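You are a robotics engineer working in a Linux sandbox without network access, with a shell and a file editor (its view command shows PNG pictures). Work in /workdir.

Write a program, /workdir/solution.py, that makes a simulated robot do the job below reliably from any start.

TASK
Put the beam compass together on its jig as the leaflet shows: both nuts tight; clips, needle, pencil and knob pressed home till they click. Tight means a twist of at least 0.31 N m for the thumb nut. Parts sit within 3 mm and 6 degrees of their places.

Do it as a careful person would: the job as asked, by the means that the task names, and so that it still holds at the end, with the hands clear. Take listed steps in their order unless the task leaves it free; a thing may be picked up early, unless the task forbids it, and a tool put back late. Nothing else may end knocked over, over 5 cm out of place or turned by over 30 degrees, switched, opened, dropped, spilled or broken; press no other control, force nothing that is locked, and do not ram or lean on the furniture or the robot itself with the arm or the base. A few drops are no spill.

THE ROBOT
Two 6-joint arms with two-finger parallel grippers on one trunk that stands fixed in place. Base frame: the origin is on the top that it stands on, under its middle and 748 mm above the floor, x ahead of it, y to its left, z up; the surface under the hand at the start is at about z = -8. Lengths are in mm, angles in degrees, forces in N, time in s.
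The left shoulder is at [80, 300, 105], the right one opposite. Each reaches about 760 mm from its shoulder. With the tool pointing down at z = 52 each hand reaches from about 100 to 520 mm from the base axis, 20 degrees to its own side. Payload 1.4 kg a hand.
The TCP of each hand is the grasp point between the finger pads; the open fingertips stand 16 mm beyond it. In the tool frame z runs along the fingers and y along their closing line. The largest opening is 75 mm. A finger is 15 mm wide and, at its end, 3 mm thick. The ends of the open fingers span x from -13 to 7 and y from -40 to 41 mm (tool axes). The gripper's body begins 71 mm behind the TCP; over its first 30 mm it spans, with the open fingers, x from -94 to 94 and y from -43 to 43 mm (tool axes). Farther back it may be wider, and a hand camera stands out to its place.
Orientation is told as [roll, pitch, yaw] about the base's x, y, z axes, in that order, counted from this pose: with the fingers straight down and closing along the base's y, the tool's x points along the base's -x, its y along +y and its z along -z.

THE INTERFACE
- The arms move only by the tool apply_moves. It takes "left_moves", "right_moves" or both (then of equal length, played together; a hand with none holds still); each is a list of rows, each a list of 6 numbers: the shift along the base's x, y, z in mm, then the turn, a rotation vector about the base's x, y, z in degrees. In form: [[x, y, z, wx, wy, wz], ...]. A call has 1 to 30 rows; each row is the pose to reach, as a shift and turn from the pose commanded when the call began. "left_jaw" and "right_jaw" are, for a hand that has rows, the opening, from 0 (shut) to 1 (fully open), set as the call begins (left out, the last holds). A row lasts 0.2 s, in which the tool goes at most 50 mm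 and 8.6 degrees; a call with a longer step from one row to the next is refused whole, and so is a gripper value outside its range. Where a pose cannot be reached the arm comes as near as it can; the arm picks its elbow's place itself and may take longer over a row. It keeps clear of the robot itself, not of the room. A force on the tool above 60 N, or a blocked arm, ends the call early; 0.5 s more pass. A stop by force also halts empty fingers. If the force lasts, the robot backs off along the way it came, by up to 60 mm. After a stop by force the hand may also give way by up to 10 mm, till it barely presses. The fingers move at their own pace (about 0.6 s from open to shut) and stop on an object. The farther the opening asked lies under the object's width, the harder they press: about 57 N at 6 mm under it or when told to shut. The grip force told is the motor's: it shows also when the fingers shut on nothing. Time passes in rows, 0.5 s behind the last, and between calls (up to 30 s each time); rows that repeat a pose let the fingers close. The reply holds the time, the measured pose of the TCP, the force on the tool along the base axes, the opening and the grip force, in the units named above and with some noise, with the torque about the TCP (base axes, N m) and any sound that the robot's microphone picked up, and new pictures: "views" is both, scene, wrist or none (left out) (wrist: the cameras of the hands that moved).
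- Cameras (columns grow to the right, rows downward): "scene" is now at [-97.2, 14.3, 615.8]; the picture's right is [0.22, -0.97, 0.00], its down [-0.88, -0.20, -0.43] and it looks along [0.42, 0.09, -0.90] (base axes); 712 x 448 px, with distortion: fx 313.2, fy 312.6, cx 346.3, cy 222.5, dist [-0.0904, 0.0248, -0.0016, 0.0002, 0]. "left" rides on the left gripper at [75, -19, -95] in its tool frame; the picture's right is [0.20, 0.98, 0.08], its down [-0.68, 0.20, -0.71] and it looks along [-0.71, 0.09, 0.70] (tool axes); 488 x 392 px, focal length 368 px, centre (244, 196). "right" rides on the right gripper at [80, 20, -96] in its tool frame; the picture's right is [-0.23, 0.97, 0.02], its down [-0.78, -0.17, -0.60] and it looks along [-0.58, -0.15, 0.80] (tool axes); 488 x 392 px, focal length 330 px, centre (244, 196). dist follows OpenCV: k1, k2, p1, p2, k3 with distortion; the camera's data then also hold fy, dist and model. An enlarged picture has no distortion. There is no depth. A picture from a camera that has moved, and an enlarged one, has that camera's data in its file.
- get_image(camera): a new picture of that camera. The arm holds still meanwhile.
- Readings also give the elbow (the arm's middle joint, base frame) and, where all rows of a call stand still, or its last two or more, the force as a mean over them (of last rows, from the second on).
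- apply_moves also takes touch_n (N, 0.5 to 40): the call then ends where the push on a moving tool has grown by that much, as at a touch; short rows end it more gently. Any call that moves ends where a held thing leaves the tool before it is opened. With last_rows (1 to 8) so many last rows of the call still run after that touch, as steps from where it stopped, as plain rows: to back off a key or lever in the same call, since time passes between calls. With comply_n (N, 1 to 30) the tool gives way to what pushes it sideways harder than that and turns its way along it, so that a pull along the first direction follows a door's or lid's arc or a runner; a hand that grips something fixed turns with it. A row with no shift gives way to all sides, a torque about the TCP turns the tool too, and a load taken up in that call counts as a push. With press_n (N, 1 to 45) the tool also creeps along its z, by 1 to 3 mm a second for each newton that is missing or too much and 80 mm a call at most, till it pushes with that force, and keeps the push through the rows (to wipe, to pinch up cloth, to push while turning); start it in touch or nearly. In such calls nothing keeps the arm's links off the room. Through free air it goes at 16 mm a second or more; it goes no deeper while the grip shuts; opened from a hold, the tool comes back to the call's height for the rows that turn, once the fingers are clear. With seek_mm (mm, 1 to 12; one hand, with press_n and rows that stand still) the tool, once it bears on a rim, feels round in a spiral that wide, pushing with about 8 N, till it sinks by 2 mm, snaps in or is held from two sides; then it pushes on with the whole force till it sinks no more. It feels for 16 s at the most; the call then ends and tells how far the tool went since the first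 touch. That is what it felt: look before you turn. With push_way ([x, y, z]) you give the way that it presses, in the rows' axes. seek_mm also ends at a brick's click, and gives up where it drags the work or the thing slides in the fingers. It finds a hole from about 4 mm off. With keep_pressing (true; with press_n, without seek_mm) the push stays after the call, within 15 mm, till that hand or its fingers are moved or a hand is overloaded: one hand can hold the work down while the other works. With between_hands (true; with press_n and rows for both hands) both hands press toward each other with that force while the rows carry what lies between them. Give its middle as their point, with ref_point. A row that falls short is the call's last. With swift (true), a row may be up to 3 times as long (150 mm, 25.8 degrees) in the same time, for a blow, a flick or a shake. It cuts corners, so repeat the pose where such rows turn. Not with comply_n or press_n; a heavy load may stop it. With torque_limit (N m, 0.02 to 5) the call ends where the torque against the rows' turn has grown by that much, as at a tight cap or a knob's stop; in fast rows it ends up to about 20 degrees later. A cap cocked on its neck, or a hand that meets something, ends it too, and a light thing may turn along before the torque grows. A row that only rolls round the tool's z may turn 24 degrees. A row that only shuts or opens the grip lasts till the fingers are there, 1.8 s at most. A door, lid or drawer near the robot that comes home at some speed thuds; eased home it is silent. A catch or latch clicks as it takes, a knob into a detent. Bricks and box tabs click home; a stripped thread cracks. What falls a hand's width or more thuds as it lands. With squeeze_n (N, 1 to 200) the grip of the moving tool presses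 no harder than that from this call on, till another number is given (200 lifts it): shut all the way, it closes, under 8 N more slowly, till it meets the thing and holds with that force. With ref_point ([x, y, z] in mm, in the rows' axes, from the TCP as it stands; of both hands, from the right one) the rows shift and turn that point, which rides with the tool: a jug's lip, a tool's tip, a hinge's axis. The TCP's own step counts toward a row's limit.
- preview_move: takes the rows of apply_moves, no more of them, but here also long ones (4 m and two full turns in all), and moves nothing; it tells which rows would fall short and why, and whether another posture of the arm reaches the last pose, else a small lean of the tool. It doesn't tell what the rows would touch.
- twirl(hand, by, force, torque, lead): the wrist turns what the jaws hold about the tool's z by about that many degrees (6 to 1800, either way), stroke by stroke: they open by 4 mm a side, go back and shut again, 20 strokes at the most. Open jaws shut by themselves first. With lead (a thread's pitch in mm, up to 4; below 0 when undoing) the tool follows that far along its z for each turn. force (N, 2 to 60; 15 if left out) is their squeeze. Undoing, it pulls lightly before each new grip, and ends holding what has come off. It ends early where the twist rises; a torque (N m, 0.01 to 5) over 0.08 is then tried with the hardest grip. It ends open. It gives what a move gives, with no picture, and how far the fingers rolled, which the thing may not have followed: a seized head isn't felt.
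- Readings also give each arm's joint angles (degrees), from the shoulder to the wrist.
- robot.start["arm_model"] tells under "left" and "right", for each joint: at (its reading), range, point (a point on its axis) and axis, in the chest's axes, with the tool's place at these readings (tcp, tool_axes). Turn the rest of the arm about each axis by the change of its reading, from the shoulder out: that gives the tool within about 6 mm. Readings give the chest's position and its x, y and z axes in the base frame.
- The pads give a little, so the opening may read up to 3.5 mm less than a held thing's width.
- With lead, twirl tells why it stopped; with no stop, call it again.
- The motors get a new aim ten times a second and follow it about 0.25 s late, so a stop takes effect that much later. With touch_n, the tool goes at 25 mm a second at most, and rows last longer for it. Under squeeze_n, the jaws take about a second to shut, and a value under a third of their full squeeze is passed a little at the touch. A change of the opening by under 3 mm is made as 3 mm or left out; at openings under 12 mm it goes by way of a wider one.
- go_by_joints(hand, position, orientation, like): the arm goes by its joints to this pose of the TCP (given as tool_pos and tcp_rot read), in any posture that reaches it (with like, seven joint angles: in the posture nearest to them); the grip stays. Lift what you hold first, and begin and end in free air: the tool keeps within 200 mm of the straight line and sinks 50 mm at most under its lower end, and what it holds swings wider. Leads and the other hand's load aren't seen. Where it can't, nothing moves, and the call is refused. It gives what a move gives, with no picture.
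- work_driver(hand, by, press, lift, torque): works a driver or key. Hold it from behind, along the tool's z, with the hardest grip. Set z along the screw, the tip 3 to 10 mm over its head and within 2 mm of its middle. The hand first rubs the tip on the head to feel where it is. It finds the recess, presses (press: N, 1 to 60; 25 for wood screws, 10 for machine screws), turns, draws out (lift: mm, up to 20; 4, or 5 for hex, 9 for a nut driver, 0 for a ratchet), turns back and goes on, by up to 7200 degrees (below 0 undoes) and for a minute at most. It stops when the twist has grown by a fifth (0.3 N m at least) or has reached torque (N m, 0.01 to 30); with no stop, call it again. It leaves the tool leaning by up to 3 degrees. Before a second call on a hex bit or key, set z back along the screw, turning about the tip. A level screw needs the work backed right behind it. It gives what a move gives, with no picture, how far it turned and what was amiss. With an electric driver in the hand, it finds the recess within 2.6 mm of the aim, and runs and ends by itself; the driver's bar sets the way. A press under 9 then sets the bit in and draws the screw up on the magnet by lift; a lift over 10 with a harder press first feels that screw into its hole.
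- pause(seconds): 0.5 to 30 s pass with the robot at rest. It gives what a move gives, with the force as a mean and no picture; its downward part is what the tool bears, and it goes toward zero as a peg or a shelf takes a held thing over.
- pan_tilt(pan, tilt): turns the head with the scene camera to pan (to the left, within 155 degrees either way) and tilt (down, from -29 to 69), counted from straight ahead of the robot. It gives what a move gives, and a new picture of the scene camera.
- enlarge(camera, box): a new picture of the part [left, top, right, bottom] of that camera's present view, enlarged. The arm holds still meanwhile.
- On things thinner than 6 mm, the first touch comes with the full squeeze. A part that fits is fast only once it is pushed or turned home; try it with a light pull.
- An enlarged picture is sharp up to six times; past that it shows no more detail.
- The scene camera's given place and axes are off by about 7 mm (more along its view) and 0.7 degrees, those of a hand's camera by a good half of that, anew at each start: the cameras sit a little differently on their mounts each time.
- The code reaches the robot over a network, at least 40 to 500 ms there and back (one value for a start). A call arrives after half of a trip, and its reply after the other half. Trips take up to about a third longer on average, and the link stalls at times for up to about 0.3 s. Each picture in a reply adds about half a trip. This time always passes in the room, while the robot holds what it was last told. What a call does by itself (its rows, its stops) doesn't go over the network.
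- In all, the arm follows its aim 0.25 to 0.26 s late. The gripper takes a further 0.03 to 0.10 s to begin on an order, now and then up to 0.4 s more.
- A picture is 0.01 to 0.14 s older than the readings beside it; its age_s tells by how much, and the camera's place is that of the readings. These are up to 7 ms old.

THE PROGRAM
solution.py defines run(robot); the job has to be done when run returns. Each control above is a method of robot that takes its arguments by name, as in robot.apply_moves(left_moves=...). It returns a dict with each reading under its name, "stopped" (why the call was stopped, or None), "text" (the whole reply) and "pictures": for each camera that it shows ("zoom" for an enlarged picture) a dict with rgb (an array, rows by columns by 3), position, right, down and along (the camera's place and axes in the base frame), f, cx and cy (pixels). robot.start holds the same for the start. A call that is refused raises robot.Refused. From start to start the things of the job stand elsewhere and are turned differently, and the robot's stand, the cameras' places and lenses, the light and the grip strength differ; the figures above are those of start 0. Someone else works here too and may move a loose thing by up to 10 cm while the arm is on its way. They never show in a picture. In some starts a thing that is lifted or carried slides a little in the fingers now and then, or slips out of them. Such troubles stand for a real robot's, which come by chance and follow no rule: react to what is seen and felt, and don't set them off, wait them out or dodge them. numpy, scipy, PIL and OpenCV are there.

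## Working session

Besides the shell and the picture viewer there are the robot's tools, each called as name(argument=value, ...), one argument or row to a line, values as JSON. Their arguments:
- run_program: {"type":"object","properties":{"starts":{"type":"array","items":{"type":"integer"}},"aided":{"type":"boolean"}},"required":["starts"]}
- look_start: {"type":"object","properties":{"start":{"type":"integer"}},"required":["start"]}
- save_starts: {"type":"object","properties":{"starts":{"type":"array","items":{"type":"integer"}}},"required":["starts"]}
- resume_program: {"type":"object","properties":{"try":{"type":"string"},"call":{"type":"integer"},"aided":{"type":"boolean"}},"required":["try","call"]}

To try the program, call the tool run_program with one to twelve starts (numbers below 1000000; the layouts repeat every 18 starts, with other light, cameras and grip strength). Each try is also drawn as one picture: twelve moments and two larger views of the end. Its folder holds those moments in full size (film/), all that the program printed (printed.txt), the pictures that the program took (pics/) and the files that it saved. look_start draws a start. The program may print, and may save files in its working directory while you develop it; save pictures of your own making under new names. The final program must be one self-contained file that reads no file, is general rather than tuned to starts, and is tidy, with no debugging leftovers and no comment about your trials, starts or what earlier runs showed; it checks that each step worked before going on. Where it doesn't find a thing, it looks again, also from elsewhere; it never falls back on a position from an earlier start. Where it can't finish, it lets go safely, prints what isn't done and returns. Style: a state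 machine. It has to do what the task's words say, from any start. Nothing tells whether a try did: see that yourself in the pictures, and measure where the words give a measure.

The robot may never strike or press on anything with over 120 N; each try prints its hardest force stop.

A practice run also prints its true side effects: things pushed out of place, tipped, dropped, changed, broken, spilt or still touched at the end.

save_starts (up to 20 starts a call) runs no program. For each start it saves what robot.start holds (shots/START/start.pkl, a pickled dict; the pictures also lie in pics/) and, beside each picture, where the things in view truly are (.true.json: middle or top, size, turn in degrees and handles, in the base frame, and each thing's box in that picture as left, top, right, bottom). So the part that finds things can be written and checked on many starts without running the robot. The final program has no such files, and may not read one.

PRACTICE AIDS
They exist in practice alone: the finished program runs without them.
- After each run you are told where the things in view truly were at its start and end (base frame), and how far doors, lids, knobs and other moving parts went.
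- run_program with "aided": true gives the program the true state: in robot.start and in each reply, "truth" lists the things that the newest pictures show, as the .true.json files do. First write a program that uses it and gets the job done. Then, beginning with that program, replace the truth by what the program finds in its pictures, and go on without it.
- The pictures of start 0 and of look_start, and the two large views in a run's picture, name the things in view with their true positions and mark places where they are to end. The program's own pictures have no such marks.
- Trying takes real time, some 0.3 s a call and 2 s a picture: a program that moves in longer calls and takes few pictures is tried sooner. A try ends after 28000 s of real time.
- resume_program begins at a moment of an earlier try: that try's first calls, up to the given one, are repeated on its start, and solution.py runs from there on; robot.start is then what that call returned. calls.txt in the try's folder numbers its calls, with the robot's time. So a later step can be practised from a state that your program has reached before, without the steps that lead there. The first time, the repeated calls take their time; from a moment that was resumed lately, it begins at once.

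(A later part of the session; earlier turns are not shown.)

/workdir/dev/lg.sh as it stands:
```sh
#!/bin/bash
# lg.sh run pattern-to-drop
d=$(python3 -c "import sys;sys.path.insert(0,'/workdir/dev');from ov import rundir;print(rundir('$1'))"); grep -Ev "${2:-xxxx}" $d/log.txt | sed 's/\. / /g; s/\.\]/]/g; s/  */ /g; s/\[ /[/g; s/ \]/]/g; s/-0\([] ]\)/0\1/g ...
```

```bash
cd /workdir && cat src/e_belief.py src/f_eyes.py
```

```text
# --------------------------------------------------------------------------- where everything is believed to be

LINK_MASSES = ((1, 1.47, (0, 0, 132)), (2, 0.98, (122, 0, 54)), (3, 0.47, (0, 0, -55)), (4, 0.4, (0, 0, 0)),
               (5, 0.7, (0, 0, -75)))
BACKLASH = np.array([0.14, 0.02, 0.02, 0.05, 0.07, 0.1])
JOINT_PLAY = np.array([0.08, 0.05, 0.06, 0.1, 0.12, 0.16])


@dataclass(eq=False)
class Thing:
    """A thing's pose counts from its carrier: a hand, another thing, or with none the base frame.

    While it has no pose, the search for it begins at the hint."""
    name: str
    kind: Kind
    carrier: object = None
    pose: np.ndarray = None
    hint: np.ndarray = field(default_factory=lambda: 320 * X)

    @property
    def located(self):
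        return self.pose is not None and (self.carrier in (None, *HANDS) or self.carrier.located)


def spread(shift, turn):
    """Covariance of a pose from standard deviations in mm and degrees, each one number or three."""
    return np.diag(np.r_[np.broadcast_to(shift, 3), np.broadcast_to(turn, 3)] ** 2.0)


def twists(pose):
    """Maps a small shift and turn in the pose's own axes to the same motion about the base frame's origin."""
    axes, matrix = pose[:3, :3], np.zeros((6, 6))
    matrix[:3, :3] = matrix[3:, 3:] = axes
    matrix[:3, 3:] = np.radians(np.cross(pose[:3, 3], axes.T).T)
    return matrix


def joint_loads(hand, joints):
    """The torque of the arm's weight about each joint, in N m."""
    frames, loads = link_frames(hand, joints), np.zeros(np.shape(joints))
    axes = joint_axes(frames)
    for link, mass, middle in LINK_MASSES:
        lever = (frames[..., link, :3, :] @ (*middle, 1))[..., None, :] - frames[..., :6, :3, 3]
        torques = 0.00981 * mass * (axes[..., 1] * lever[..., 0] - axes[..., 0] * lever[..., 1])
        loads[..., :link + 1] += torques[..., :link + 1]
    return loads


def turned_spread(axes, covariance):
    both = np.kron(np.eye(2), axes)
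    return both @ covariance @ both.T


class Belief:
    """One Kalman filter over the kit's size, the errors of the arms and cameras, and the poses of all things."""

    def __init__(self, things):
        self.things, self.slots, self.joints, self.links, self.placed = things, {}, {}, {}, {}
        unknowns = [("scale", [0.045], 1), ("scene", [5, 5, 9, 0.6, 0.6, 0.6], 0)]
        for hand in HANDS:
            unknowns += [((hand, "foot"), [5, 5, 5, 0.8, 0.8, 0.1], 0), ((hand, "joints"), [1.5, 1.5, 2, 3, 2, 3], 0),
                         ((hand, "sag"), [0, 0.06, 0.08, 0.3, 0.4, 0], [0, 0.05, 0.1, 0.2, 0.7, 0]),
                         ((hand, "play"), JOINT_PLAY, 0), ((hand, "camera"), [2.6, 2.6, 4.6, 0.35, 0.35, 0.35], 0)]
        for thing in things:
            unknowns += [(thing, np.ones(6), 0), ((thing, "size"), [0.001 + 0.08 / thing.kind.shape.radius], 0)]
        self.values = np.concatenate([np.broadcast_to(value, len(sigma)) for _, sigma, value in unknowns]) * 1.0
        self.covariance = np.diag(np.concatenate([sigma for _, sigma, _ in unknowns]) ** 2)
        for (name, sigma, _), end in zip(unknowns, np.cumsum([len(sigma) for _, sigma, _ in unknowns])):
            self.slots[name] = slice(end - len(sigma), end)
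        self.first_values, self.first_covariance = self.values.copy(), self.covariance.copy()

    @property
    def scale(self):
        return self.values[0]

    def size(self, thing):
        return self.scale if thing.kind.scaled else 1.0

    def located(self):
        return [thing for thing in self.things if thing.located]

    def loosen(self, name, covariance):
        self.covariance[self.slots[name], self.slots[name]] += covariance

    def freedom(self, thing, shift, turn):
        """Covariance of a thing's unseen motion, in its own axes.

        One that rests hardly tilts, and a flat one in the jaws only slides along them."""
        if thing.carrier not in HANDS:
            return turned_spread(self.pose(thing)[:3, :3].T, spread(shift, (0.2 * turn, 0.2 * turn, turn)))
        if thing.kind.flat:
            return turned_spread(thing.pose[:3, :3].T, spread((shift, 0.05, shift), (0.05, turn, 0.05)))
        return spread(shift, turn)

    def stir(self, thing, shift, turn):
        self.loosen(thing, self.freedom(thing, shift, turn))

    def forget_errors(self, hand):
        slot = slice(self.slots[hand, "foot"].start, self.slots[hand, "camera"].stop)
        self.values[slot], self.placed = self.first_values[slot], {}
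        self.covariance[slot], self.covariance[:, slot] = self.first_covariance[slot], self.first_covariance[:, slot]

    def doubt_errors(self, hand, share):
        """Takes back some trust in what has been learnt about an arm."""
        for name in ("foot", "joints", "sag"):
            slot = self.slots[hand, name]
            self.loosen((hand, name), share ** 2 * self.first_covariance[slot, slot])

    def read_joints(self, hand, joints):
        """Takes new joint readings. The farther the arm went, the more of its small errors are forgotten."""
        travel = np.abs(joints - self.joints.get(hand, joints))
        self.joints[hand], self.placed = joints, {}
        self.links[hand] = np.clip(self.links.get(hand, joints), joints - BACKLASH, joints + BACKLASH)
        slot, kept = self.slots[hand, "play"], 0.95 * np.exp(-travel / 0.7 - travel.max() / 30)
        self.values[slot] *= kept
        self.covariance[slot] *= kept[:, None]
        self.covariance[:, slot] *= kept
        self.loosen((hand, "play"), np.diag((1 - kept ** 2) * JOINT_PLAY ** 2))
        self.loosen((hand, "joints"), np.diag(travel * 0.006 ** 2))
        self.loosen((hand, "foot"), spread(0.02, 0.001) * travel.max())

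    def corrected(self, pose, slopes, name):
        """A pose with one of the filter's corrections applied, and its twist per unit of each unknown."""
        slot, slopes = self.slots[name], slopes + np.zeros((6, len(self.values)))
        pose = pose @ frame(self.values[slot][:3], self.values[slot][3:])
        slopes[:, slot] = twists(pose)
        return pose, slopes

    def joint_errors(self, hand, joints):
        offset, sag, play = (self.values[self.slots[hand, name]] for name in ("joints", "sag", "play"))
        return offset + sag * joint_loads(hand, joints) + play

    def footing(self, hand):
        """The motion that takes an arm from where it is meant to stand to where it does, with slopes."""
        foot, slopes = self.corrected(frame(ARM_FOOT[hand]), 0, (hand, "foot"))
        return foot @ frame(-ARM_FOOT[hand]), slopes

    def frames(self, hand, joints):
        """The true frames of the links and the tool at these joint readings."""
        return self.footing(hand)[0] @ link_frames(hand, joints + self.joint_errors(hand, joints))

    def true_tool(self, hand, joints):
        frames, slopes = self.frames(hand, joints), self.footing(hand)[1]
        for name, factor in (("joints", 1), ("play", 1), ("sag", joint_loads(hand, joints))):
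            slopes[:, self.slots[hand, name]] = joint_slopes(frames, 0) * factor
        return frames[6], slopes

    def place(self, what):
        """Pose and slopes of a hand's tool or of a thing."""
        if what not in self.placed:
            if what is None:
                self.placed[what] = np.eye(4), np.zeros((6, len(self.values)))
            elif what in HANDS:
                self.placed[what] = self.true_tool(what, self.links[what])
            else:
                pose, slopes = self.place(what.carrier)
                self.placed[what] = self.corrected(pose @ what.pose, slopes, what)
        return self.placed[what]

    def pose(self, what):
        return self.place(what)[0]

    def camera(self, name, mount):
        """Pose and slopes of a camera; its mount is the pose that is read, on the tool or in the base frame."""
        if name == "scene":
            return self.corrected(mount, 0, name)
        pose, slopes = self.place(name)
        return self.corrected(pose @ mount, slopes, (name, "camera"))

    def joints_to_reach(self, hand, goals):
        """The joint readings at which the tool truly stands at the goals, and how far they are from their limits."""
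        joints, stretch = joints_for(hand, inverse(self.footing(hand)[0]) @ goals)
        joints = joints - self.joint_errors(hand, joints - self.values[self.slots[hand, "joints"]])
        margins = np.minimum(joints - JOINT_RANGE[:, 0], JOINT_RANGE[:, 1] - joints).min(axis=-1)
        return joints, np.minimum(margins, stretch / 2)

    def put(self, thing, pose, covariance, carrier=None):
        """Starts afresh with a thing; pose and covariance are in the carrier's axes."""
        slot = self.slots[thing]
        thing.carrier, thing.pose, self.placed = carrier, pose, {}
        self.values[slot] = self.covariance[slot] = self.covariance[:, slot] = 0
        self.loosen(thing, turned_spread(pose[:3, :3].T, covariance))

    def lose(self, thing):
        if thing.located:
            thing.hint = self.pose(thing)[:3, 3]
        thing.carrier, thing.pose, self.placed = None, None, {}

    def hand_over(self, thing, carrier):
        """Lets a thing ride with another carrier from now on."""
        (pose, slopes), (base, base_slopes) = self.place(thing), self.place(carrier)
        change = np.eye(len(self.values))
        change[self.slots[thing]] = np.linalg.solve(twists(pose), slopes - base_slopes)
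        self.covariance = change @ self.covariance @ change.T
        self.values[self.slots[thing]] = 0
        thing.carrier, thing.pose, self.placed = carrier, inverse(base) @ pose, {}

    def relative(self, viewer, what):
        """A thing or tool as seen from a viewer's pose and slopes, in units of its nominal size, with slopes."""
        (eye, eye_slopes), (pose, slopes) = viewer, self.place(what)
        seen = inverse(eye) @ pose
        slopes = np.linalg.solve(twists(frame(pose[:3, 3], eye[:3, :3])), slopes - eye_slopes)
        if what not in HANDS:
            size = self.size(what) + self.values[self.slots[what, "size"]]
            seen[:3, 3] /= size
            slopes[:3, self.slots[what, "size"].start] -= seen[:3, 3]
            slopes[:3, self.slots["scale"].start] -= seen[:3, 3] * what.kind.scaled
            slopes[:3] /= size
        return seen, slopes

    def doubt(self, slopes):
        return slopes @ self.covariance @ slopes.T

    def absorb(self, predict, pose, information, pull=np.zeros(6)):
        """Takes in a measured pose; predict gives that pose, with slopes, by the present values."""
        soften = np.linalg.inv(np.eye(6) + information @ spread(0.05, 0.03))
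        information, pull, before = soften @ information, soften @ pull, self.values
        for _ in range(3):
            seen, slopes = predict()
            gain = self.covariance @ slopes.T @ np.linalg.inv(np.eye(6) + information @ self.doubt(slopes))
            news = step_between(seen, pose) + slopes @ (self.values - before)
            values = before + gain @ (information @ news + pull)
            change, self.values, self.placed = np.abs(values - self.values).max(), values, {}
            if change < 0.5:
                break
        self.covariance = self.covariance - gain @ information @ slopes @ self.covariance
        self.covariance = (self.covariance + self.covariance.T) / 2
        for thing in self.located():
            slot = self.slots[thing]
            thing.pose = thing.pose @ frame(self.values[slot][:3], self.values[slot][3:])
            self.values[slot] = 0


# --------------------------------------------------------------------------- looking

CELL = 200
CELLS = [np.array([x, y, 0.0]) for x in (200, 400, 600) for y in range(-500, 701, CELL)]
BEYOND_DOUBT, SURE, FOUND, SEEN = 0.76, 0.66, 0.58, 0.5


def camera_pose(data):
    left, _, right = np.linalg.svd(np.c_[data["right"], data["down"], data["along"]])
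    return frame(data["position"], left @ right)


def white_of(rgb):
    """The camera's colour cast, from the greyish pixels of a picture."""
    pixels, white = np.float32(rgb[::4, ::4]), np.ones(3, np.float32)
    for limit in (0.1, 0.05, 0.04):
        _, saturation, brightness = hue_saturation_brightness(pixels / white)
        grey = pixels[(saturation < limit) & (brightness > 65) & (brightness < 235)]
        if len(grey) > 200:
            white = np.median(grey / grey.mean(axis=1, keepdims=True), axis=0)
    return white


def cells_near(point):
    return sorted(CELLS, key=lambda cell: length((cell - point)[:2]))


def distinct(guesses, kind, angle, most):
    """The best of (score, pose) that lie apart or differ by more than an angle."""
    kept = []
    for score, pose in sorted(guesses, key=lambda each: -each[0]):
        if all(length(carry(pose - other, kind.shape.middle)) > 20
               or length(step_between(nearest_twin(kind, pose, other, 1), other)[3:]) > angle for _, other in kept):
            kept.append((score, pose))
        if len(kept) == most:
            break
    return kept


def best_span(values):
    """The run of values with the greatest sum."""
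    sums = np.r_[0, np.cumsum(values)]
    end = max(np.argmax(sums - np.minimum.accumulate(sums)), 1)
    return slice(np.argmin(sums[:end]), end)


class Eyes:
    """Takes pictures, finds things in them and tells the belief."""

    def __init__(self, link, belief):
        self.link, self.belief = link, belief
        self.lens = dict(link.reading["pictures"])
        self.white = {camera: white_of(data["rgb"]) for camera, data in self.lens.items()}
        self.mount = {hand: inverse(link.tool(hand)) @ camera_pose(self.lens[hand]) for hand in HANDS}
        self.mount["scene"] = camera_pose(self.lens["scene"])

    def turn_head(self, point):
        offset = point - self.mount["scene"][:3, 3]
        pan, tilt = np.degrees([math.atan2(offset[1], offset[0]), math.atan2(-offset[2], length(offset[:2]))])
        self.lens["scene"] = self.link.call("pan_tilt", pan=float(pan), tilt=float(min(tilt, 66)))["pictures"]["scene"]
        self.mount["scene"] = camera_pose(self.lens["scene"])

    def balance(self, camera):
        self.white[camera] = white_of(self.link.call("get_image", camera=camera)["pictures"][camera]["rgb"])

    def pixels(self, camera, points):
        """Where points lie in a camera's plain picture, and its pixels per mm there."""
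        lens = self.lens[camera]
        seen = carry(inverse(self.belief.camera(camera, self.mount[camera])[0]), np.atleast_2d(points))
        depth = np.maximum(seen[:, 2:], 30)
        flat = seen[:, :2] / depth
        (k1, k2), square = lens.get("dist", (0, 0))[:2], np.minimum(np.sum(flat ** 2, axis=1, keepdims=True), 2)
        return flat * (1 + k1 * square + k2 * square ** 2) * lens["f"] + (lens["cx"], lens["cy"]), lens["f"] / depth

    def snap(self, camera, points, border):
        """An enlarged picture of the points, with a border of so many mm."""
        size = np.array(self.lens[camera]["rgb"].shape[1::-1])
        pixels, per_mm = self.pixels(camera, points)
< truncated lines 314-327 >
...) of the pieces of an arm, the fingers first."""
        tool, frames = self.belief.pose(hand), self.belief.frames(hand, self.belief.links[hand])
        pieces = [(shape, tool @ frame(Y * side * self.link.opening(hand) / 2)) for side, shape in FINGERS.items()]
        pieces += [(shape, tool if link == 6 else frames[link]) for link, shape in ARM_BODY.items()]
        return pieces + [(CAMERA_BODY, tool @ self.mount[hand])]

    def screens(self, picture, thing, pose):
        """What may stand between the camera and a thing that has this pose before it."""
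        eye, size = inverse(self.viewer(picture)[0]), self.belief.size(thing)
        bodies = [(other.kind.fittings or other.kind.shape, self.belief.pose(other), self.belief.size(other), 0.5)
                  for other in self.belief.located() if other is not thing]
        for hand in HANDS:
            own = hand == picture.camera
            bodies += [(shape, place, 1, (0.7 if own else 1.5) if k < 2 else 5)
                       for k, (shape, place) in enumerate(self.body(hand)[:2 if own else None])]
        target, screens = carry(pose, thing.kind.shape.middle) * size, []
        for shape, place, scale, grown in bodies:
            seen = eye @ place
            middle = carry(seen, shape.middle * scale)
            nearest = target * np.clip(middle @ target / (target @ target), 0, 1)
            if length(middle - nearest) < shape.radius * scale + thing.kind.shape.radius * size + 15:
                screens.append((shape, np.diag([1 / scale] * 3 + [1]) @ inverse(seen) @ np.diag([size] * 3 + [1]), grown))
        return screens

    def corners(self, thing):
        return carry(self.belief.pose(thing), thing.kind.shape.corners * self.belief.size(thing))

    def sight(self, picture, thing, slack=(0.1, 0.05)):
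        expected, slopes = self.belief.relative(self.viewer(picture), thing)
        doubt = self.belief.doubt(slopes) + turned_spread(expected[:3, :3], self.belief.freedom(thing, *slack))
        return track(picture, thing.kind.shape, expected, doubt, self.screens(picture, thing, expected))

    def observe(self, picture, thing):
        """Looks for a thing near where it is believed to be. True if seen, False if missing, None if out of sight."""
        sighting, radius = self.sight(picture, thing), thing.kind.shape.radius
        if sighting is None or sighting.share * radius < 2.5:
            return None
        if sighting.score < SURE:
            slack = 3, min(6, 200 / radius)
            shifted = self.sight(picture, thing, slack)
            if shifted and shifted.score > max(sighting.score, SEEN) + 0.08 and shifted.share > min(0.35, 10 / radius):
                self.belief.stir(thing, *slack)
                if thing.kind is JIG and picture.camera in HANDS:
                    self.belief.doubt_errors(picture.camera, 0.15)
                sighting = shifted
        if sighting.score < SEEN:
            return False if sighting.share > 0.3 else None
        self.absorb(picture, thing, sighting)
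        return True

    def absorb(self, picture, what, sighting):
        self.belief.absorb(lambda: self.belief.relative(self.viewer(picture), what),
                           sighting.pose, sighting.information, sighting.pull)

    def look(self, camera, things, points=None, border=15):
        """Takes one picture of the points, or else of the things, and observes each thing."""
        points = np.vstack([self.corners(thing) for thing in things]) if points is None else points
        picture = self.snap(camera, points, border)
        return [self.observe(picture, thing) for thing in things]

    def look_at_fingers(self, hand):
        """Learns how a hand's camera sits on it, from the fingers in its picture."""
        opening = self.link.opening(hand)
        shape = Shape(finger_solids(opening, 1) + finger_solids(opening, -1), spacing=1)
        tips = [(0, side * opening / 2, z) for side in (-1, 1) for z in (-20, FINGERTIP)]
        picture = self.snap(hand, carry(self.belief.pose(hand), tips), 14)
        expected, slopes = self.belief.relative(self.viewer(picture), hand)
        sighting = track(picture, shape, expected, self.belief.doubt(slopes) + spread(0.1, 0.05), [])
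        if sighting is None or sighting.edges < SEEN:
            return False
        self.absorb(picture, hand, sighting)
        return True


class Finder:
    """Searches pictures for things whose place is not known."""

    def __init__(self, eyes, jig):
        self.eyes, self.belief, self.jig, self.tiles = eyes, eyes.belief, jig, {}

    def claimed(self, picture, thing):
        """The areas of a picture that show the thing's look-alikes."""
        eye, areas = inverse(self.eyes.viewer(picture)[0]), []
        for other in self.belief.located():
            alike = thing.kind.grips and set(other.kind.shape.paints) & set(thing.kind.shape.paints)
            if other is not thing and (alike or other.kind in (LEAFLET, JIG) or other.carrier):
                pose, size = eye @ self.belief.pose(other), self.belief.size(other) + 0.08 * (other.kind is LEAFLET)
                solids = [carry(pose, solid.corners * size) for solid in other.kind.shape.solids[other.kind is JIG:]]
                areas += [picture.project(corners) for corners in solids if corners[:, 2].min() > 30]
        return areas

    def grounded(self, picture, thing, pose):
        """The pose, slid along the line of sight onto the jig's base if it is seen against that."""
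        if not (thing.kind.grips and self.jig.located):
            return pose
        base, to_jig = JIG.shape.solids[0], inverse(self.belief.pose(self.jig))
        corners = carry(to_jig @ pose, thing.kind.shape.corners * self.belief.scale) / self.belief.scale
        sight = pose[:3, 3] - self.eyes.viewer(picture)[0][:3, 3]
        shift = sight / sight[2] * (base.corners[:, 2].max() - corners[:, 2].min())
        off_middle = corners.mean(axis=0) + to_jig[:3, :3] @ shift - base.middle
        return moved(pose, shift * self.belief.scale) if np.all(np.abs(off_middle[:2]) < base.half[:2]) else pose

    def guesses(self, picture, thing, spot, rests, reach, heading=None):
        """(score, pose in the base frame) of clearly different ways in which a thing may lie near a spot."""
        kind, eye, claimed = thing.kind, self.eyes.viewer(picture)[0], self.claimed(picture, thing)
        unsure = kind.scaled and self.belief.covariance[0, 0] > 0.02 ** 2
        doubt, found = turned_spread(eye[:3, :3].T, spread((1, 1, 0.01), 0.001)), []
        pixels = reach * picture.focal / max(carry(inverse(eye), spot)[2], 100)
        for size in (0.95, 1, 1.05) if unsure else (self.belief.size(thing),):
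            poses = [kind.resting(turn, yaw, spot, size) for turn, span in rests
                     for yaw in np.arange(0, span, np.clip(400 / kind.shape.radius, 3, 15))]
            poses = [inverse(eye) @ pose for pose in poses if heading is None or abs(pose[:3, 0] @ heading) > 0.99]
            poses = [frame(pose[:3, 3] / size, pose[:3, :3]) for pose in poses]
            found += [(score, eye @ frame(pose[:3, 3] * size, pose[:3, :3]))
                      for score, pose in search(picture, kind.crown or kind.shape, poses, doubt, pixels, (), claimed)]
        return distinct(found, kind, 25, 7)

    def suppose(self, thing, pose):
        """Begins with a rough pose. A board lies on the same table as the jig, and the beam on one of its faces."""
        base = self.jig if self.jig.located and thing is not self.jig else None
        pose, doubt = inverse(self.belief.pose(base)) @ pose, spread((8, 8, 6), min(8, 280 / thing.kind.shape.radius))
        if thing.kind is BEAM:
            roll = math.degrees(math.atan2(pose[2, 1], pose[2, 2]))
            pose = pose @ frame(8 * Z, X * (90 * round(roll / 90) - roll)) @ frame(-8 * Z)
            doubt = turned_spread(pose[:3, :3], spread(8, (0.4, 2, 2)))
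        elif not thing.kind.grips:
            pose[2, 3] *= base is None
            doubt = spread((8, 8, 0.3 if base else 6), (0.05, 0.05, 3))
        self.belief.put(thing, pose, doubt, base)
        self.belief.hand_over(thing, None)

    def test(self, picture, thing, pose):
        """The score and the fitted pose of a guess."""
        self.suppose(thing, pose)
        sighting, thing.pose = self.eyes.sight(picture, thing), None
        if sighting is None or sighting.share < 0.25:
            return 0, pose
        score = sighting.score - 0.3 * max(0.6 - sighting.share, 0) - 0.5 * max(0.35 - sighting.ends, 0)
        if not thing.kind.grips:
            return score, pose
        pose = self.eyes.viewer(picture)[0] @ frame(sighting.pose[:3, 3] * self.belief.scale, sighting.pose[:3, :3])
        corners = carry(inverse(self.belief.pose(self.jig)) @ pose, thing.kind.shape.corners * self.belief.scale)
        afloat = corners[:, 2].min() - (24 if thing.kind.shape.radius > 50 else 14)
        on_jig = JIG.shape.clearance(corners * (1, 1, 0) + 15 * Z).min() < 5
        return score - 0.03 * max(afloat, 0) * (not on_jig), pose

    def examine(self, camera, thing, pose):
        """Takes a close look at a guess, trying all ways of lying there. Gives the best score, pose and picture."""
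        kind, corners = thing.kind, carry(pose, thing.kind.shape.corners * self.belief.size(thing))
        picture = self.eyes.snap(camera, corners, 30)
        spot = np.r_[carry(pose, kind.shape.middle)[:2], corners[:, 2].min()]
        others = self.guesses(picture, thing, spot, kind.leanings(), 20, pose[:3, 0] if kind.shape.radius > 100 else None)
        tests = [self.test(picture, thing, start) for start in [pose] + [start for _, start in others]]
        order = np.argsort([-score - 0.04 * (k == 0) for k, (score, _) in enumerate(tests)])
        return *self.test(picture, thing, tests[order[0]][1]), picture

    def accept(self, thing, score, pose, picture):
        thing.pose = None
        if score > FOUND:
            self.suppose(thing, pose)
            self.eyes.observe(picture, thing)
        return score > FOUND

    def confirm(self, camera, thing):
        """Sees a thing again near its believed place, a small one on whatever face, or else forgets that place."""
        pose = self.belief.pose(thing)
        if thing.kind.shape.radius > 50 and self.eyes.look(camera, [thing], border=30) == [True]:
            return True
        self.belief.lose(thing)
        return self.accept(thing, *self.examine(camera, thing, pose))

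    def settle(self, thing):
        """Tells the belief that a thing rests on the board, jig or table that it all but touches."""
        belief, gaps = self.belief, {}
        for support in (each for each in belief.located() if each is self.jig or each.kind.fittings):
            corners = carry(inverse(belief.pose(support)), self.eyes.corners(thing)) / belief.scale
            top = support.kind.shape.solids[0]
            over = np.all(np.abs(corners - top.middle)[:, :2] < top.half[:2], axis=1)
            floors = np.where(over, top.corners[:, 2].max(), 0 if support is self.jig else -np.inf)
            gaps[support] = (corners[:, 2] - floors).min()
        support = min(gaps, key=gaps.get)
        if -9 < gaps[support] < 4.5:
            resting = moved(belief.relative(belief.place(support), thing)[0], -Z * gaps[support])
            belief.absorb(lambda: belief.relative(belief.place(support), thing), resting, spread(2 * Z, 0))

    def trace_board(self, board):
        """Finds a plain board, whose size is not fixed, as the rectangle that holds the most of its colour."""
        picture = self.eyes.snap("scene", board.hint, 220)
        eye, scale, best = inverse(self.eyes.viewer(picture)[0]), self.belief.scale, 1000
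        wood = np.float32(likeness(hue_saturation_brightness(picture.blurred(1)), "pine", False)) - 0.55
        for thing in self.belief.located():
            area = cv2.convexHull(np.int32(picture.project(carry(eye, self.eyes.corners(thing)))))
            cv2.fillConvexPoly(wood, area, -0.05 if thing.kind.grips else -0.3)
        ticks = np.arange(-220, 221, 2)
        for yaw in range(90):
            pose = frame(board.hint, Z * yaw)
            grids = [np.stack(np.broadcast_arrays(ticks[:, None], ticks, z), axis=-1) for z in (0, 8)]
            flat = np.minimum(*(cv2.remap(wood, np.float32(picture.project(carry(eye @ pose, grid))), None,
                                          cv2.INTER_LINEAR, borderValue=-1) for grid in grids))
            ys = best_span(cv2.blur(flat, (1, 60)).max(axis=0))
            for _ in range(2):
                xs = best_span(flat[:, ys].sum(axis=1))
                ys = best_span(flat[xs].sum(axis=0))
            if flat[xs, ys].sum() > best:
                best, (across, along) = flat[xs, ys].sum(), np.array(flat[xs, ys].shape) / scale
                board.kind = head_board_kind(min(across, along), max(across, along))
                self.suppose(board, pose @ frame((ticks[xs].mean(), ticks[ys].mean(), 0), Z * 90 * (across > along)))
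        if board.located:
            self.eyes.observe(picture, board)

    def tile(self, camera, cell, radius):
        key = camera, *cell[:2], radius
        if key not in self.tiles:
            self.tiles[key] = self.eyes.snap(camera, cell, radius)
        return self.tiles[key]

    def candidates(self, camera, thing, cells):
        """The likeliest poses of a thing in some cells of the table."""
        kind, found = thing.kind, []
        floor = (self.belief.pose(self.jig)[2, 3] if self.jig.located else -5) + 6 * bool(kind.grips)
        for cell, rest in itertools.product(cells, kind.rests):
            picture = self.tile(camera, cell + Z * floor, 170 if kind.shape.radius < 100 else 280)
            found += [(score, self.grounded(picture, thing, pose))
                      for score, pose in self.guesses(picture, thing, cell + Z * floor, [rest], 0.7 * CELL)]
        return [pose for _, pose in distinct(found, kind, 10 if kind.shape.radius > 100 else 180, 5)]

    def find(self, camera, thing, cells, likely=(), refuted=()):
        """Tries the likely poses, then searches cells of the table, the first few first, sparing refuted spots."""
        def examined(poses):
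            return (self.examine(camera, thing, pose) for pose in poses
                    if all(length((carry(pose, thing.kind.shape.middle) - spot)[:2]) > 20 for spot in refuted))

        results = [(0, None, None), *((score + 0.1, *rest) for score, *rest in examined(likely))]
        for some in filter(None, (cells[:4], cells[4:9], cells[9:])):
            if max(result[0] for result in results) > SURE:
                break
            for result in examined(self.candidates(camera, thing, some)):
                results.append(result)
                if result[0] > BEYOND_DOUBT:
                    break
        return self.accept(thing, *max(results, key=lambda result: result[0]))
```

```bash
cd /workdir && sed -n 330,345p src/k_job.py; cat dev/harness.py; cat dev/ed.py; cat exp/pl.py | head -60
```

```text
                self.attempt.refuted.append(self.eyes.corners(self.part).mean(axis=0))
            self.belief.lose(self.part)
        return State.CHOOSE_STEP

    def inspect(self):
        """Looks the finished compass over, with each hand's camera in turn."""
        for hand in self.hands.values():
            self.other(hand).park()
            if hand.view(self.assembly.seat(STEPS[2])[:3, 3], 300):
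                self.assembly.unsettle()
                for step in STEPS:
                    self.assembly.watch(step, hand.name)
        self.park_hands()
        self.todo = [step for step in STEPS if not self.assembly.seated(step)]
        return State.REPORT



# ===================== development harness (not part of the final program)
import pickle, os, sys, time, traceback, re
np.set_printoptions(precision=2, suppress=True, linewidth=200)
class Dev: calls=0; file=None; link=None; truth={}; last=None; job=None
def log(*a):
    if Dev.file is None: Dev.file=open('log.txt','w',buffering=1)
    print(f"{Dev.calls} {Dev.link.reading['time_s'] if Dev.link else 0:.0f}s",*a,file=Dev.file)
_call=Link.call
def call(self,name,**k):
    Dev.link=self; Dev.calls+=1
    try: r=_call(self,name,**k)
    except Trouble as e: log('REFUSED',e); raise
    for t in r.get('truth') or []: Dev.truth[t['name'],tuple(t.get('centre',()))]=dict(t,call=Dev.calls)
    if name=='preview_move' and 'short' in r['text']: log('  preview',r['text'][:330].replace('\n',' | '))
    if name not in('enlarge','get_image','preview_move'):
        extra=[l for l in r['text'].split('\n') if l and not re.match(r'(time_s|left_|right_|chest|head pan|truth|.*joints allow)',l)]
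        if r['stopped'] or (extra and name!='pan_tilt') or name in('twirl',) or 'sound' in r: log('  CALL',name,{a:b for a,b in k.items() if 'moves' not in a},' | '.join(extra)[:400])
    return r
Link.call=call
_sight=Eyes.sight
def sight(self,pic,t,*a):
    s=_sight(self,pic,t,*a); Dev.sights=getattr(Dev,'sights',[])[-3:]+[s]; return s
Eyes.sight=sight
_observe=Eyes.observe
def observe(self,pic,t):
    Dev.sights=[]; B=self.belief; M0,S0=B.relative(self.viewer(pic),t); D0=B.doubt(S0); r=_observe(self,pic,t); M,_=B.relative(self.viewer(pic),t)
    d=step_between(M0,M)
    log('   see',pic.camera,t.name,r,' '.join(f'[{s.score:.2f} e{s.edges:.2f} b{s.bare_edges:.2f} c{s.colour:.2f} sh{s.share:.2f} su{s.surprise:.0f}]' for s in Dev.sights if s),f'd {length(d[:3]):.1f}mm {length(d[3:]):.1f}deg')
    if DUMP: 
        os.makedirs('dump',exist_ok=True); sh={id(v):k for k,v in _shared().items()}
        pickle.dump(dict(camera=pic.camera,white=pic.white,f=pic.focal,c=pic.centre+.5,jpg=cv2.imencode('.jpg',pic.rgb[...,::-1],[1,95,cv2.IMWRITE_JPEG_SAMPLING_FACTOR,cv2.IMWRITE_JPEG_SAMPLING_FACTOR_444])[1],kind=sh[id(t.kind)],M0=M0,M=M,doubt=D0,ok=r,best=max(filter(None,Dev.sights),key=lambda s:s.score).pose if any(Dev.sights) else None,
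            screens=[(_shapes()[id(a)],b,c) for a,b,c in self.screens(pic,t,M0)]),open(f'dump/{Dev.calls:04d}_{t.name.replace(" ","")}.pkl','wb'))
    if OVERLAYS:
        if not hasattr(pic,'ov'): pic.ov=pic.rgb.copy(); pic.n=Dev.calls
        o=Outline(pic,t.kind.shape,M,self.screens(pic,t,M),600); q=np.round(o.pixels).astype(int)
        for dx,dy in((0,0),(1,0),(0,1),(1,1)): pic.ov[q[:,1]+dy,q[:,0]+dx]=(0,255,0) if r else (255,0,255)
        os.makedirs('ov',exist_ok=True); cv2.imwrite(f'ov/{pic.n:04d}.jpg',pic.ov[...,::-1])
    return r
Eyes.observe=observe
OVERLAYS=True; DUMP=False
def _shapes(): return {**{id(v.shape):k+'.shape' for k,v in globals().items() if isinstance(v,Kind)},**{id(v):f'FINGERS[{k}]' for k,v in FINGERS.items()},**{id(v):f'ARM_BODY[{k}]' for k,v in ARM_BODY.items()},id(CAMERA_BODY):'CAMERA_BODY'}
def _shared(): return {k:v for k,v in globals().items() if isinstance(v,(Kind,Shape)) or (isinstance(v,type) and v.__module__==Kind.__module__)}
def checkpoint(job,tag):
    ids={id(v):k for k,v in _shared().items()}; ids[id(job.link.robot)]='robot'; ids[id(job.finder.tiles)]='tiles'
    class P(pickle.Pickler):
        def persistent_id(s,o): return ids.get(id(o))
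    os.makedirs('ck',exist_ok=True)
    with open(f'ck/{Dev.calls}.pkl','wb') as f: P(f).dump((job,Dev.calls,Dev.truth))
    log('CHECKPOINT',tag,f'cpu {time.process_time():.0f}')
def restore(path,robot):
    class U(pickle.Unpickler):
        def persistent_load(s,k): return robot if k=='robot' else {} if k=='tiles' else globals()[k]
    job,Dev.calls,Dev.truth=U(open(path,'rb')).load(); Dev.link=job.link
    if 'hand' not in job.__dict__: job.hand=job.hands[job.move.hand if job.move else 'left']
    job.__dict__.setdefault('upright',False)
    b=job.things['head board']
    if not b.kind.fittings:
        a,c=b.kind.shape.high[:2]; b.kind=head_board_kind(min(a,c),max(a,c))
        if a>c: b.pose=b.pose@frame(turn=Z*90); job.belief.placed={}
    return job
def photo(job,cam,point,border,tag=''):
    p=job.eyes.snap(cam,np.array(point,float),border); os.makedirs('ov',exist_ok=True); cv2.imwrite(f'ov/{Dev.calls:04d}.jpg',p.rgb[...,::-1]); log('photo',cam,tag)
def watcher(J,hand,point,dist=260):
    v=J.hands[hand].viewpoints(point,dist); cams=J.belief.frames(hand,v)[:,6]@J.eyes.mount[hand]; other=J.hands[HANDS[hand=='left']].arm.pose[:3,3]
    d=np.linalg.norm(J.belief.frames(hand,v)[:,6,:2,3]-other[:2],axis=1)-0.5*cams[:,2,3]; J.hands[hand].arm.travel(v[d.argmax()],75)
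def run(robot):
    try: main(robot)
    except Exception: log('\n'.join(l for l in traceback.format_exc().split('\n') if not l.startswith('    '))); print('crashed')
    log('END cpu',round(time.process_time()))
    if QUIET: robot.pan_tilt(pan=0,tilt=-29)
QUIET=True
def aim(self,look,miss,allowed,tries,*a):
    def m():
        s,p=miss(); ax=unit(allowed.T); log('  miss',ax@s,'F',self.link.force(self.name)); Dev.n+=1; return s,p
    Dev.n=0; r=_aim(self,look,m,allowed,tries,*a)
    if tries>5 or r>1: log(' aim',Dev.n,round(r,1))
    return r
_aim=Hand.aim; Hand.aim=aim
def _wrap(name):
    f=getattr(Job,name)
    def g(J):
        if name in('choose_step','insert','press','brace','screw','recover','set_down','hand_over','carry','inspect','take'): checkpoint(J,name+(' '+J.step.part if J.todo else ''))
        t=time.process_time(); step=J.step if J.todo else None
        try: r=f(J)
        except Trouble as e:
            log('TROUBLE',name,e); Dev.troubles=getattr(Dev,'troubles',0)+1
            if Dev.troubles>MAXTROUBLE: raise RuntimeError('too many')
            raise
        if name=='survey': log('SURVEY',round(J.belief.scale,3),*[f"{t.name}{carry(J.belief.pose(t),t.kind.shape.middle).round() if t.located else ' MISSING'}" for t in J.things.values()])
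        if name=='stand_up' and not J.upright: log('STOOD UP',J.hand.name,round(J.move.cost,1))
        if name=='inspect':
            for s in STEPS: log('FINAL',s.part,J.assembly.offset(s).round(1))
        if name in('plan','approach','brace','press','hand_over') and J.move: m=J.move; log('PLAN',step.part,m.hand,m.ending,f'cost {m.cost:.1f} open {m.opening:.0f} lean {angle_between((J.belief.pose(J.part)@m.tool)[:3,2],-Z):.0f}/{angle_between((m.target@m.tool)[:3,2],-Z) if m.target is not None else 0:.0f} cpu {time.process_time()-t:.1f}')
        if name in('insert','verify','place'): log(name.upper(),step.part,J.assembly.offset(step).round(1))
        return r
    g.__name__=name; setattr(Job,name,g)
MAXTROUBLE=8
def examine(self,c,t,p):
    r=_examine(self,c,t,p); log('  exam',c,t.name,round(r[0],2),carry(r[1],t.kind.shape.middle).round(),'up',r[1][2,:3].round(1)); return r
_examine=Finder.examine; Finder.examine=examine
for _s in State:
    if _s.value and hasattr(Job,_s.value): _wrap(_s.value)
def wind(self,step,g):
    a=self.arm.joints[5]; h=self.assembly.height(step); r=_wind(self,step,g); log(' wind',round(h,1),round(a-self.arm.joints[5]),r); return r
_wind=Hand.wind; Hand.wind=wind
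def push(self,q,f):
    p=self.pose; r=_push(self,q,f); log('  push',self.hand[0],f.round(),'F',self.link.force(self.hand).round(),self.link.moment(self.hand).round(1),'d',step_between(p,self.pose).round(1),self.link.clicked); return r
_push=Arm.push; Arm.push=push
def dip(self,point,depth,*a):
    z=self.pose[2,3]; _dip(self,point,depth,*a); log(' dip',round(depth,1),round(z-self.pose[2,3],1),self.link.force(self.hand))
_dip=Arm.dip; Arm.dip=dip
def nudge(self,steps):
    q=self.motors.copy(); _nudge(self,steps); log('  nudge',steps,'got',self.motors-q)
_nudge=Arm.nudge; Arm.nudge=nudge
def follow(self,way,pace,*a,**k):
    q=self.joints.copy(); lags={w:l.copy() for w,l in self.lags.items()}; _follow(self,way,pace,*a,**k)
    if k.get('free',True):
        with open('lags.txt','a') as f: print(*np.r_[HANDS.index(self.hand),pace,self.joints,joint_loads(self.hand,self.joints),self.ways,way[-1]-(way[-2] if len(way)>1 else q),np.where(self.ways>0,lags[1],lags[-1])+(way[-1]-self.joints)*self.ways].round(2),file=f)
_follow=Arm.follow; Arm.follow=follow
def settle(self,t):
    p=self.belief.pose(t)[:3,3].copy(); _settle(self,t); log('  exam settle',t.name,(self.belief.pose(t)[:3,3]-p).round(1))
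_settle=Finder.settle; Finder.settle=settle
def ed(name,*pairs):
    import glob
    p=glob.glob(f'/workdir/src/{name}_*.py')[0] if len(name)==1 else '/workdir/'+name; s=open(p).read()
    for a,b in zip(pairs[::2],pairs[1::2]):
        if isinstance(a,tuple):
            i=s.index(a[0]); j=s.index(a[1],i) if a[1] else len(s); s=s[:i]+b+s[j:]
        else:
            assert a in s,(name,a); s=s.replace(a,b)
    open(p,'w').write(s)
# offline planning over the surveyed layouts
exec(open('/workdir/dev/off.py').read())
def make(l):
    J=Job(types.SimpleNamespace(start=pickle.load(open(f'/workdir/shots/{l}/start.pkl','rb')))); B=J.belief; sc,out,hi=pickle.load(open(f'/workdir/tmp/sv/{l}.pkl','rb')); B.values[0]=sc
    J.things['head board'].kind=Kind(Shape([slab(hi[0],(-hi[1],hi[1]),(1,8),'pine')]),[])
    for n,p in out.items():
        if 'board' in n: p[2,3]=out['jig'][2,3]
        B.put(J.things[n],p,spread(1,1))
    for n in out:
        t=J.things[n]
        if t.kind.grips and t.kind not in(NEEDLE,PENCIL):
            c=J.eyes.corners(t); m=c.mean(0); m[2]=out['jig'][2,3]+4
            on=any(J.things[b].kind.shape.clearance(carry(inverse(out[b]),m[None])/sc)[0]<0 for b in('head board','beam board'))
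            z=out['jig'][2,3]+8*sc*on
            if t.kind is BEAM and on and l not in(10,17): z+=9.3*sc
            B.put(t,moved(out[n],Z*(z-c[:,2].min())),spread(1,1))
    if not J.things['needle'].located: B.put(J.things['needle'],out['beam board']@frame(np.array((3.2,-117.1,12))*sc),spread(1,1))
    if not J.things['beam'].located: B.put(J.things['beam'],frame((162,-87,out['jig'][2,3]),Z*-84),spread(1,1))
    rng=np.random.default_rng(l+int(os.environ.get('SEED',0)))
    for h in HANDS: B.read_joints(h,PARKED[h]); s=B.slots[h,'joints']; B.values[s]=rng.normal(size=6)*[1.5,1.5,2,2.5,2,3]*('SEED' in os.environ)
    return J
if len(sys.argv)>1:
  for l in map(int,sys.argv[1:]):
    J=make(l); B=J.belief; o=[]; t0=time.process_time()
    for s in STEPS:
        t=J.things[s.part]; w=''
        for k in range(5):
            if os.environ.get('ONLY') and s.part.split()[0] not in os.environ['ONLY']: break
            P=lambda lw:Planner(J.room,t,s.lift).first_move(J.assembly.seat(s),s.fastening=='screw',lw,k,lambda *a:True)
            m=P(2) or (w:=w+'!') and P(6)
            if m is None: w+='NONE'; break
            f=lambda p:f"{angle_between(p[:3,2],-Z)*(1 if p[2,0]<0.02 else -1):.0f}"
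            w+=(f"{m.cost:.0f}" if k==0 else '>')+m.hand[0].upper()+(f"{f(B.pose(t)@m.tool)}/{f(m.target@m.tool)}" if m.cost>8 or k else '')
            B.put(t,m.place,spread(1,1))
            if m.ending=='insert': break
        J.assembly.expect(s)
        if w: o.append(s.part[0]+w)
    print(l,*o,f'{time.process_time()-t0:.0f}s',flush=True)
```

```bash
cd /workdir && cat exp/nm.py dev/off.py; ls runs | tail -12; df -h /workdir | tail -1
```

```text
exec(open('/workdir/dev/off.py').read())
for a in sys.argv[1:]:
    r,c=a.split('@'); J=load(r,int(c)); J.reachable=lambda *a:True; J.attempt.shunned=[]
    for lw in (2,5,15):
        t=time.time(); m=J.next_move(lw)
        print(a,J.part.name,lw,m and f"{m.hand} {m.ending} cost {m.cost:.1f} open {m.opening:.0f} tip {carry(m.tool,16*Z).round()} lean {angle_between((J.belief.pose(J.part)@m.tool)[:3,2],-Z):.0f}",f'{time.time()-t:.1f}s')
# exec this: loads src and harness, gives load(run,call)
import glob,os,sys,types
os.chdir('/workdir/tmp')
for f in sorted(glob.glob('/workdir/src/*.py'))+['/workdir/dev/harness.py']: exec(compile(open(f).read(),f,'exec'))
sys.path.insert(0,'/workdir/dev'); from ov import rundir
def load(run,call):
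    J=restore(f'{rundir(run)}/ck/{call}.pkl',None); return J
036_start13
037_start13
038_start126
038_start127
038_start128
038_start129
038_start130
038_start131
038_start132
038_start133
038_start134
038_start135
/dev/vda        252G   14G   68G  17% /
```

```bash
cd /workdir && dev/lg.sh 038:127 'see|nudge|photo|miss|CHECKP|push|dip| wind|torque grew|preview' 170 | sed -n '/clip 1/,$p' | tail -n +30 | head -90
```

```text
182 298s PLAN pencil head left insert cost 1.6 open 38 lean 16/15 cpu 2.1
184 298s PLAN pencil head left insert cost 1.7 open 38 lean 16/15 cpu 0.2
208 328s PLAN pencil head left insert cost 1.0 open 0 lean 16/15 cpu 0.1
218 344s aim 2 0.8
220 347s INSERT pencil head [0.3 -0.2 0.8 -1.9 0.1 -0.1]
224 354s PLACE pencil head [0.2 0 3.2 0.2 -0.1 0.5]
226 354s VERIFY pencil head [0.3 -0.1 0 0 -0.4 -0.4]
235 366s exam settle beam [0 0 0]
235 366s PLAN beam left insert cost 2.0 open 26 lean 15/15 cpu 0.5
237 366s PLAN beam left insert cost 2.2 open 26 lean 15/15 cpu 0.2
251 385s PLAN beam left insert cost 1.5 open 0 lean 15/15 cpu 0.1
265 405s aim 4 0.8
267 409s INSERT beam [-0.3 -0.1 26 -3.2 0 0]
271 418s PLACE beam [0 0.1 1.1 0 -0.1 -0.1]
273 418s VERIFY beam [-0.4 0.2 0.4 0.6 0.1 0]
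281 426s exam left pad 1 0.83 [445 524 12] up [0 0 1]
281 426s exam settle pad 1 [0 0 0]
281 426s PLAN pad 1 left insert cost 3.0 open 52 lean 9/7 cpu 0.8
283 426s PLAN pad 1 left insert cost 3.0 open 52 lean 9/7 cpu 0.0
303 449s PLAN pad 1 left insert cost 1.0 open 0 lean 9/7 cpu 0.0
312 461s aim 2 0.9
314 464s INSERT pad 1 [0.5 0.1 7 -3.5 -0.3 0.1]
318 472s PLACE pad 1 [-0.6 0.5 1.7 0.3 0 -0.4]
320 472s VERIFY pad 1 [-0.4 -0.3 0.3 0 0.5 0.4]
328 478s exam left pad 2 0.8 [417 458 12] up [0 0 1]
328 478s exam settle pad 2 [0 0 0]
328 478s PLAN pad 2 left insert cost 2.5 open 52 lean 9/7 cpu 0.7
330 478s PLAN pad 2 left insert cost 2.5 open 52 lean 9/7 cpu 0.1
344 496s PLAN pad 2 left insert cost 0.4 open 0 lean 9/7 cpu 0.0
355 511s aim 3 0.6
357 515s INSERT pad 2 [0.1 0.2 10.3 -2.3 1 -0.1]
361 522s PLACE pad 2 [0.9 0.4 0.7 -0.1 0.1 0]
363 522s VERIFY pad 2 [0.9 -0.4 0.7 0.3 1.5 0.2]
371 532s exam left nut 1 0.89 [374 568 6] up [0 0 1]
371 532s exam settle nut 1 [0.2 0.2 -0.5]
371 532s PLAN nut 1 left insert cost 1.1 open 52 lean 1/0 cpu 1.2
373 532s PLAN nut 1 left insert cost 1.7 open 52 lean 1/0 cpu 0.5
385 548s PLAN nut 1 left insert cost 1.1 open 0 lean 1/0 cpu 0.2
394 561s aim 2 0.5
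396 564s INSERT nut 1 [-0.5 0.2 5.4 -1.6 -0.5 0]
493 774s VERIFY nut 1 [-0.2 -0.2 -0.1 -1.4 -0.2 0]
501 782s exam left nut 2 0.81 [512 325 -4] up [0 0 1]
501 782s exam settle nut 2 [-0.5 0.7 2.1]
501 782s PLAN nut 2 left insert cost 2.7 open 52 lean 0/0 cpu 1.4
503 782s PLAN nut 2 left insert cost 2.3 open 52 lean 0/0 cpu 0.5
521 804s PLAN nut 2 left insert cost 1.0 open 0 lean 1/1 cpu 0.2
530 817s aim 2 0.6
532 819s INSERT nut 2 [0 0 6.6 -1.6 0.2 0]
631 1040s VERIFY nut 2 [0.1 -0.1 0 -0.6 -1 0]
640 1057s exam right clip 1 0.82 [395 48 -3] up [-1 0 0]
640 1057s exam settle clip 1 [0.2 -0.4 0.4]
640 1057s PLAN clip 1 right set_down cost 22.0 open 36 lean 29/45 cpu 4.3
642 1057s PLAN clip 1 right set_down cost 16.0 open 36 lean 29/45 cpu 2.0
648 1068s TROUBLE take the clip 1 is not where it should be
661 1081s exam scene clip 1 0.75 [458 73 -8] up [-1 0 0]
662 1081s exam scene clip 1 0.16 [292 67 20] up [-0.1 0.5 0.8]
663 1081s exam scene clip 1 0 [248 -46 6] up [0 0 1]
664 1081s exam scene clip 1 0.05 [261 96 8] up [0.2 0.3 0.9]
665 1081s exam scene clip 1 0.13 [335 72 21] up [-0.3 0.1 -1]
671 1100s exam right clip 1 0.83 [455 74 -5] up [-1 0 0]
671 1100s exam settle clip 1 [0.1 -0.2 1.5]
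671 1100s PLAN clip 1 right set_down cost 27.5 open 36 lean 30/45 cpu 4.1
673 1100s PLAN clip 1 right set_down cost 22.3 open 36 lean 30/45 cpu 2.9
687 1121s aim 3 3.4
691 1125s PLAN clip 1 right set_down cost 19.8 open 0 lean 31/51 cpu 2.7
713 1166s exam left clip 1 0.77 [316 227 24] up [-0.1 0 1]
713 1166s exam settle clip 1 [0.1 0 -0.1]
713 1166s PLAN clip 1 left insert cost 4.8 open 29 lean 19/22 cpu 1.4
715 1166s PLAN clip 1 left insert cost 5.5 open 24 lean 19/22 cpu 0.1
727 1182s aim 3 2.8
731 1186s PLAN clip 1 left insert cost 1.3 open 0 lean 19/21 cpu 0.0
742 1200s aim 3 0.8
744 1203s INSERT clip 1 [0.1 -0.3 3.5 -1.8 -0.7 0.1]
748 1210s PLACE clip 1 [0.2 0.4 4 -0.1 -0.2 0.1]
750 1210s VERIFY clip 1 [-0.3 -0.5 1.8 -0.1 1.5 0.3]
759 1231s aim 2 2.4
763 1236s aim 2 4.1
763 1236s TROUBLE brace the right hand does not get into place
781 1260s exam left clip 1 0.8 [386 335 84] up [0 0 1]
781 1260s PLAN clip 1 left insert cost 0.9 open 36 lean 2/0 cpu 1.4
783 1260s VERIFY clip 1 [-0.7 -0.2 1.3 -0.2 1.4 0.1]
796 1287s aim 4 1.2
802 1295s aim 3 4.5
802 1295s TROUBLE brace the right hand does not get into place
820 1318s exam left clip 1 0.81 [386 335 84] up [0 0 1]
820 1318s PLAN clip 1 left insert cost 0.8 open 36 lean 2/0 cpu 1.4
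822 1318s VERIFY clip 1 [-0.7 -0.2 1.3 0 1.5 -0.2]
843 1355s aim 6 1.5
844 1357s PLAN clip 1 right insert cost 4.3 open 26 lean 39/0 cpu 1.0
865 1386s CALL apply_moves {'swift': False} heard: snap
```

```bash
cd /workdir && dev/lg.sh 038:127 'see|nudge|photo|miss|CHECKP|push|dip| wind|torque grew|preview' 150 | awk '$1>865' | grep -n -A14 'TROUBLE take' | head -50
```

```text
7:898 1434s TROUBLE take the clip 2 is not where it should be
8-911 1446s exam scene clip 2 0.71 [251 -5 3] up [-1 0 0]
9-912 1446s exam scene clip 2 0.11 [289 69 22] up [-0.2 0.3 0.9]
10-913 1446s exam scene clip 2 0.17 [188 34 9] up [0.1 0.9 0.4]
11-914 1446s exam scene clip 2 0.33 [262 -4 -11] up [-0.1 0.4 -0.9]
12-915 1446s exam scene clip 2 -0.03 [303 -231 8] up [0 -0.2 -1]
13-923 1466s exam right clip 2 0.85 [248 -6 9] up [-1 -0.1 -0.1]
14-923 1466s exam settle clip 2 [0 0 0.2]
15-923 1466s PLAN clip 2 right insert cost 16.2 open 36 lean 43/52 cpu 4.8
16-927 1466s PLAN clip 2 right insert cost 15.3 open 36 lean 43/52 cpu 1.9
17:933 1478s TROUBLE take the clip 2 is not where it should be
18-946 1490s exam scene clip 2 0.7 [251 -5 3] up [-1 0 0]
19-947 1490s exam scene clip 2 0.1 [302 72 -1] up [0.1 0 1]
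20-948 1490s exam scene clip 2 0 [242 -44 9] up [0 0.3 1]
21-949 1490s exam scene clip 2 -0.04 [304 -232 7] up [0 -0.2 -1]
22-950 1490s exam scene clip 2 0.51 [265 -6 -13] up [-0.1 -0.4 0.9]
23-958 1509s exam right clip 2 0.89 [248 -5 9] up [-1 -0.1 -0.1]
24-958 1509s exam settle clip 2 [0 0 0.2]
25-958 1509s PLAN clip 2 right insert cost 18.3 open 36 lean 35/60 cpu 4.7
26-962 1509s PLAN clip 2 right insert cost 17.1 open 36 lean 42/52 cpu 2.7
27:970 1526s TROUBLE take the clip 2 is not where it should be
28-983 1538s exam scene clip 2 0.7 [251 -5 3] up [-1 0 0]
29-984 1538s exam scene clip 2 0.13 [290 69 22] up [-0.2 0.3 0.9]
30-985 1538s exam scene clip 2 0.16 [189 34 7] up [0.1 0.9 0.4]
31-986 1538s exam scene clip 2 -0.04 [308 -233 7] up [0 -0.2 -1]
32-987 1538s exam scene clip 2 0 [245 -44 5] up [0 1 0]
33-995 1557s exam right clip 2 0.88 [249 -6 7] up [-1 -0.1 0.1]
34-995 1557s exam settle clip 2 [0.1 0.2 1]
35-995 1557s PLAN clip 2 right insert cost 18.6 open 36 lean 20/67 cpu 4.5
36-999 1557s PLAN clip 2 right insert cost 17.2 open 36 lean 20/67 cpu 2.2
37:1005 1569s TROUBLE take the clip 2 is not where it should be
38-1018 1581s exam scene clip 2 0.71 [251 -5 3] up [-1 0 0]
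39-1019 1581s exam scene clip 2 0.16 [290 70 21] up [-0.2 0.3 0.9]
40-1020 1581s exam scene clip 2 0.16 [190 35 5] up [0.1 0.9 0.4]
41-1021 1581s exam scene clip 2 0 [245 -43 5] up [0 1 0]
42-1022 1581s exam scene clip 2 -0.03 [307 -232 6] up [0 -0.2 -1]
43-1030 1600s exam right clip 2 0.81 [249 -6 8] up [-1 -0.1 0]
44-1030 1600s exam settle clip 2 [0 0 0]
45-1030 1600s PLAN clip 2 right insert cost 21.0 open 36 lean 42/52 cpu 5.1
46-1034 1600s PLAN clip 2 right insert cost 19.9 open 36 lean 32/60 cpu 3.5
47-1051 1627s PLAN clip 2 right insert cost 10.4 open 0 lean 30/58 cpu 0.9
48-1067 1654s aim 3 0.9
49-1071 1665s INSERT clip 2 [0.5 -0.3 2.1 -0.8 -2.2 0.5]
50-1075 1672s PLACE clip 2 [0.5 0 1.8 -0.3 -0.5 -0.1]
51-1077 1672s VERIFY clip 2 [0.7 -0.1 1.6 0.1 -1.2 -0.3]
```

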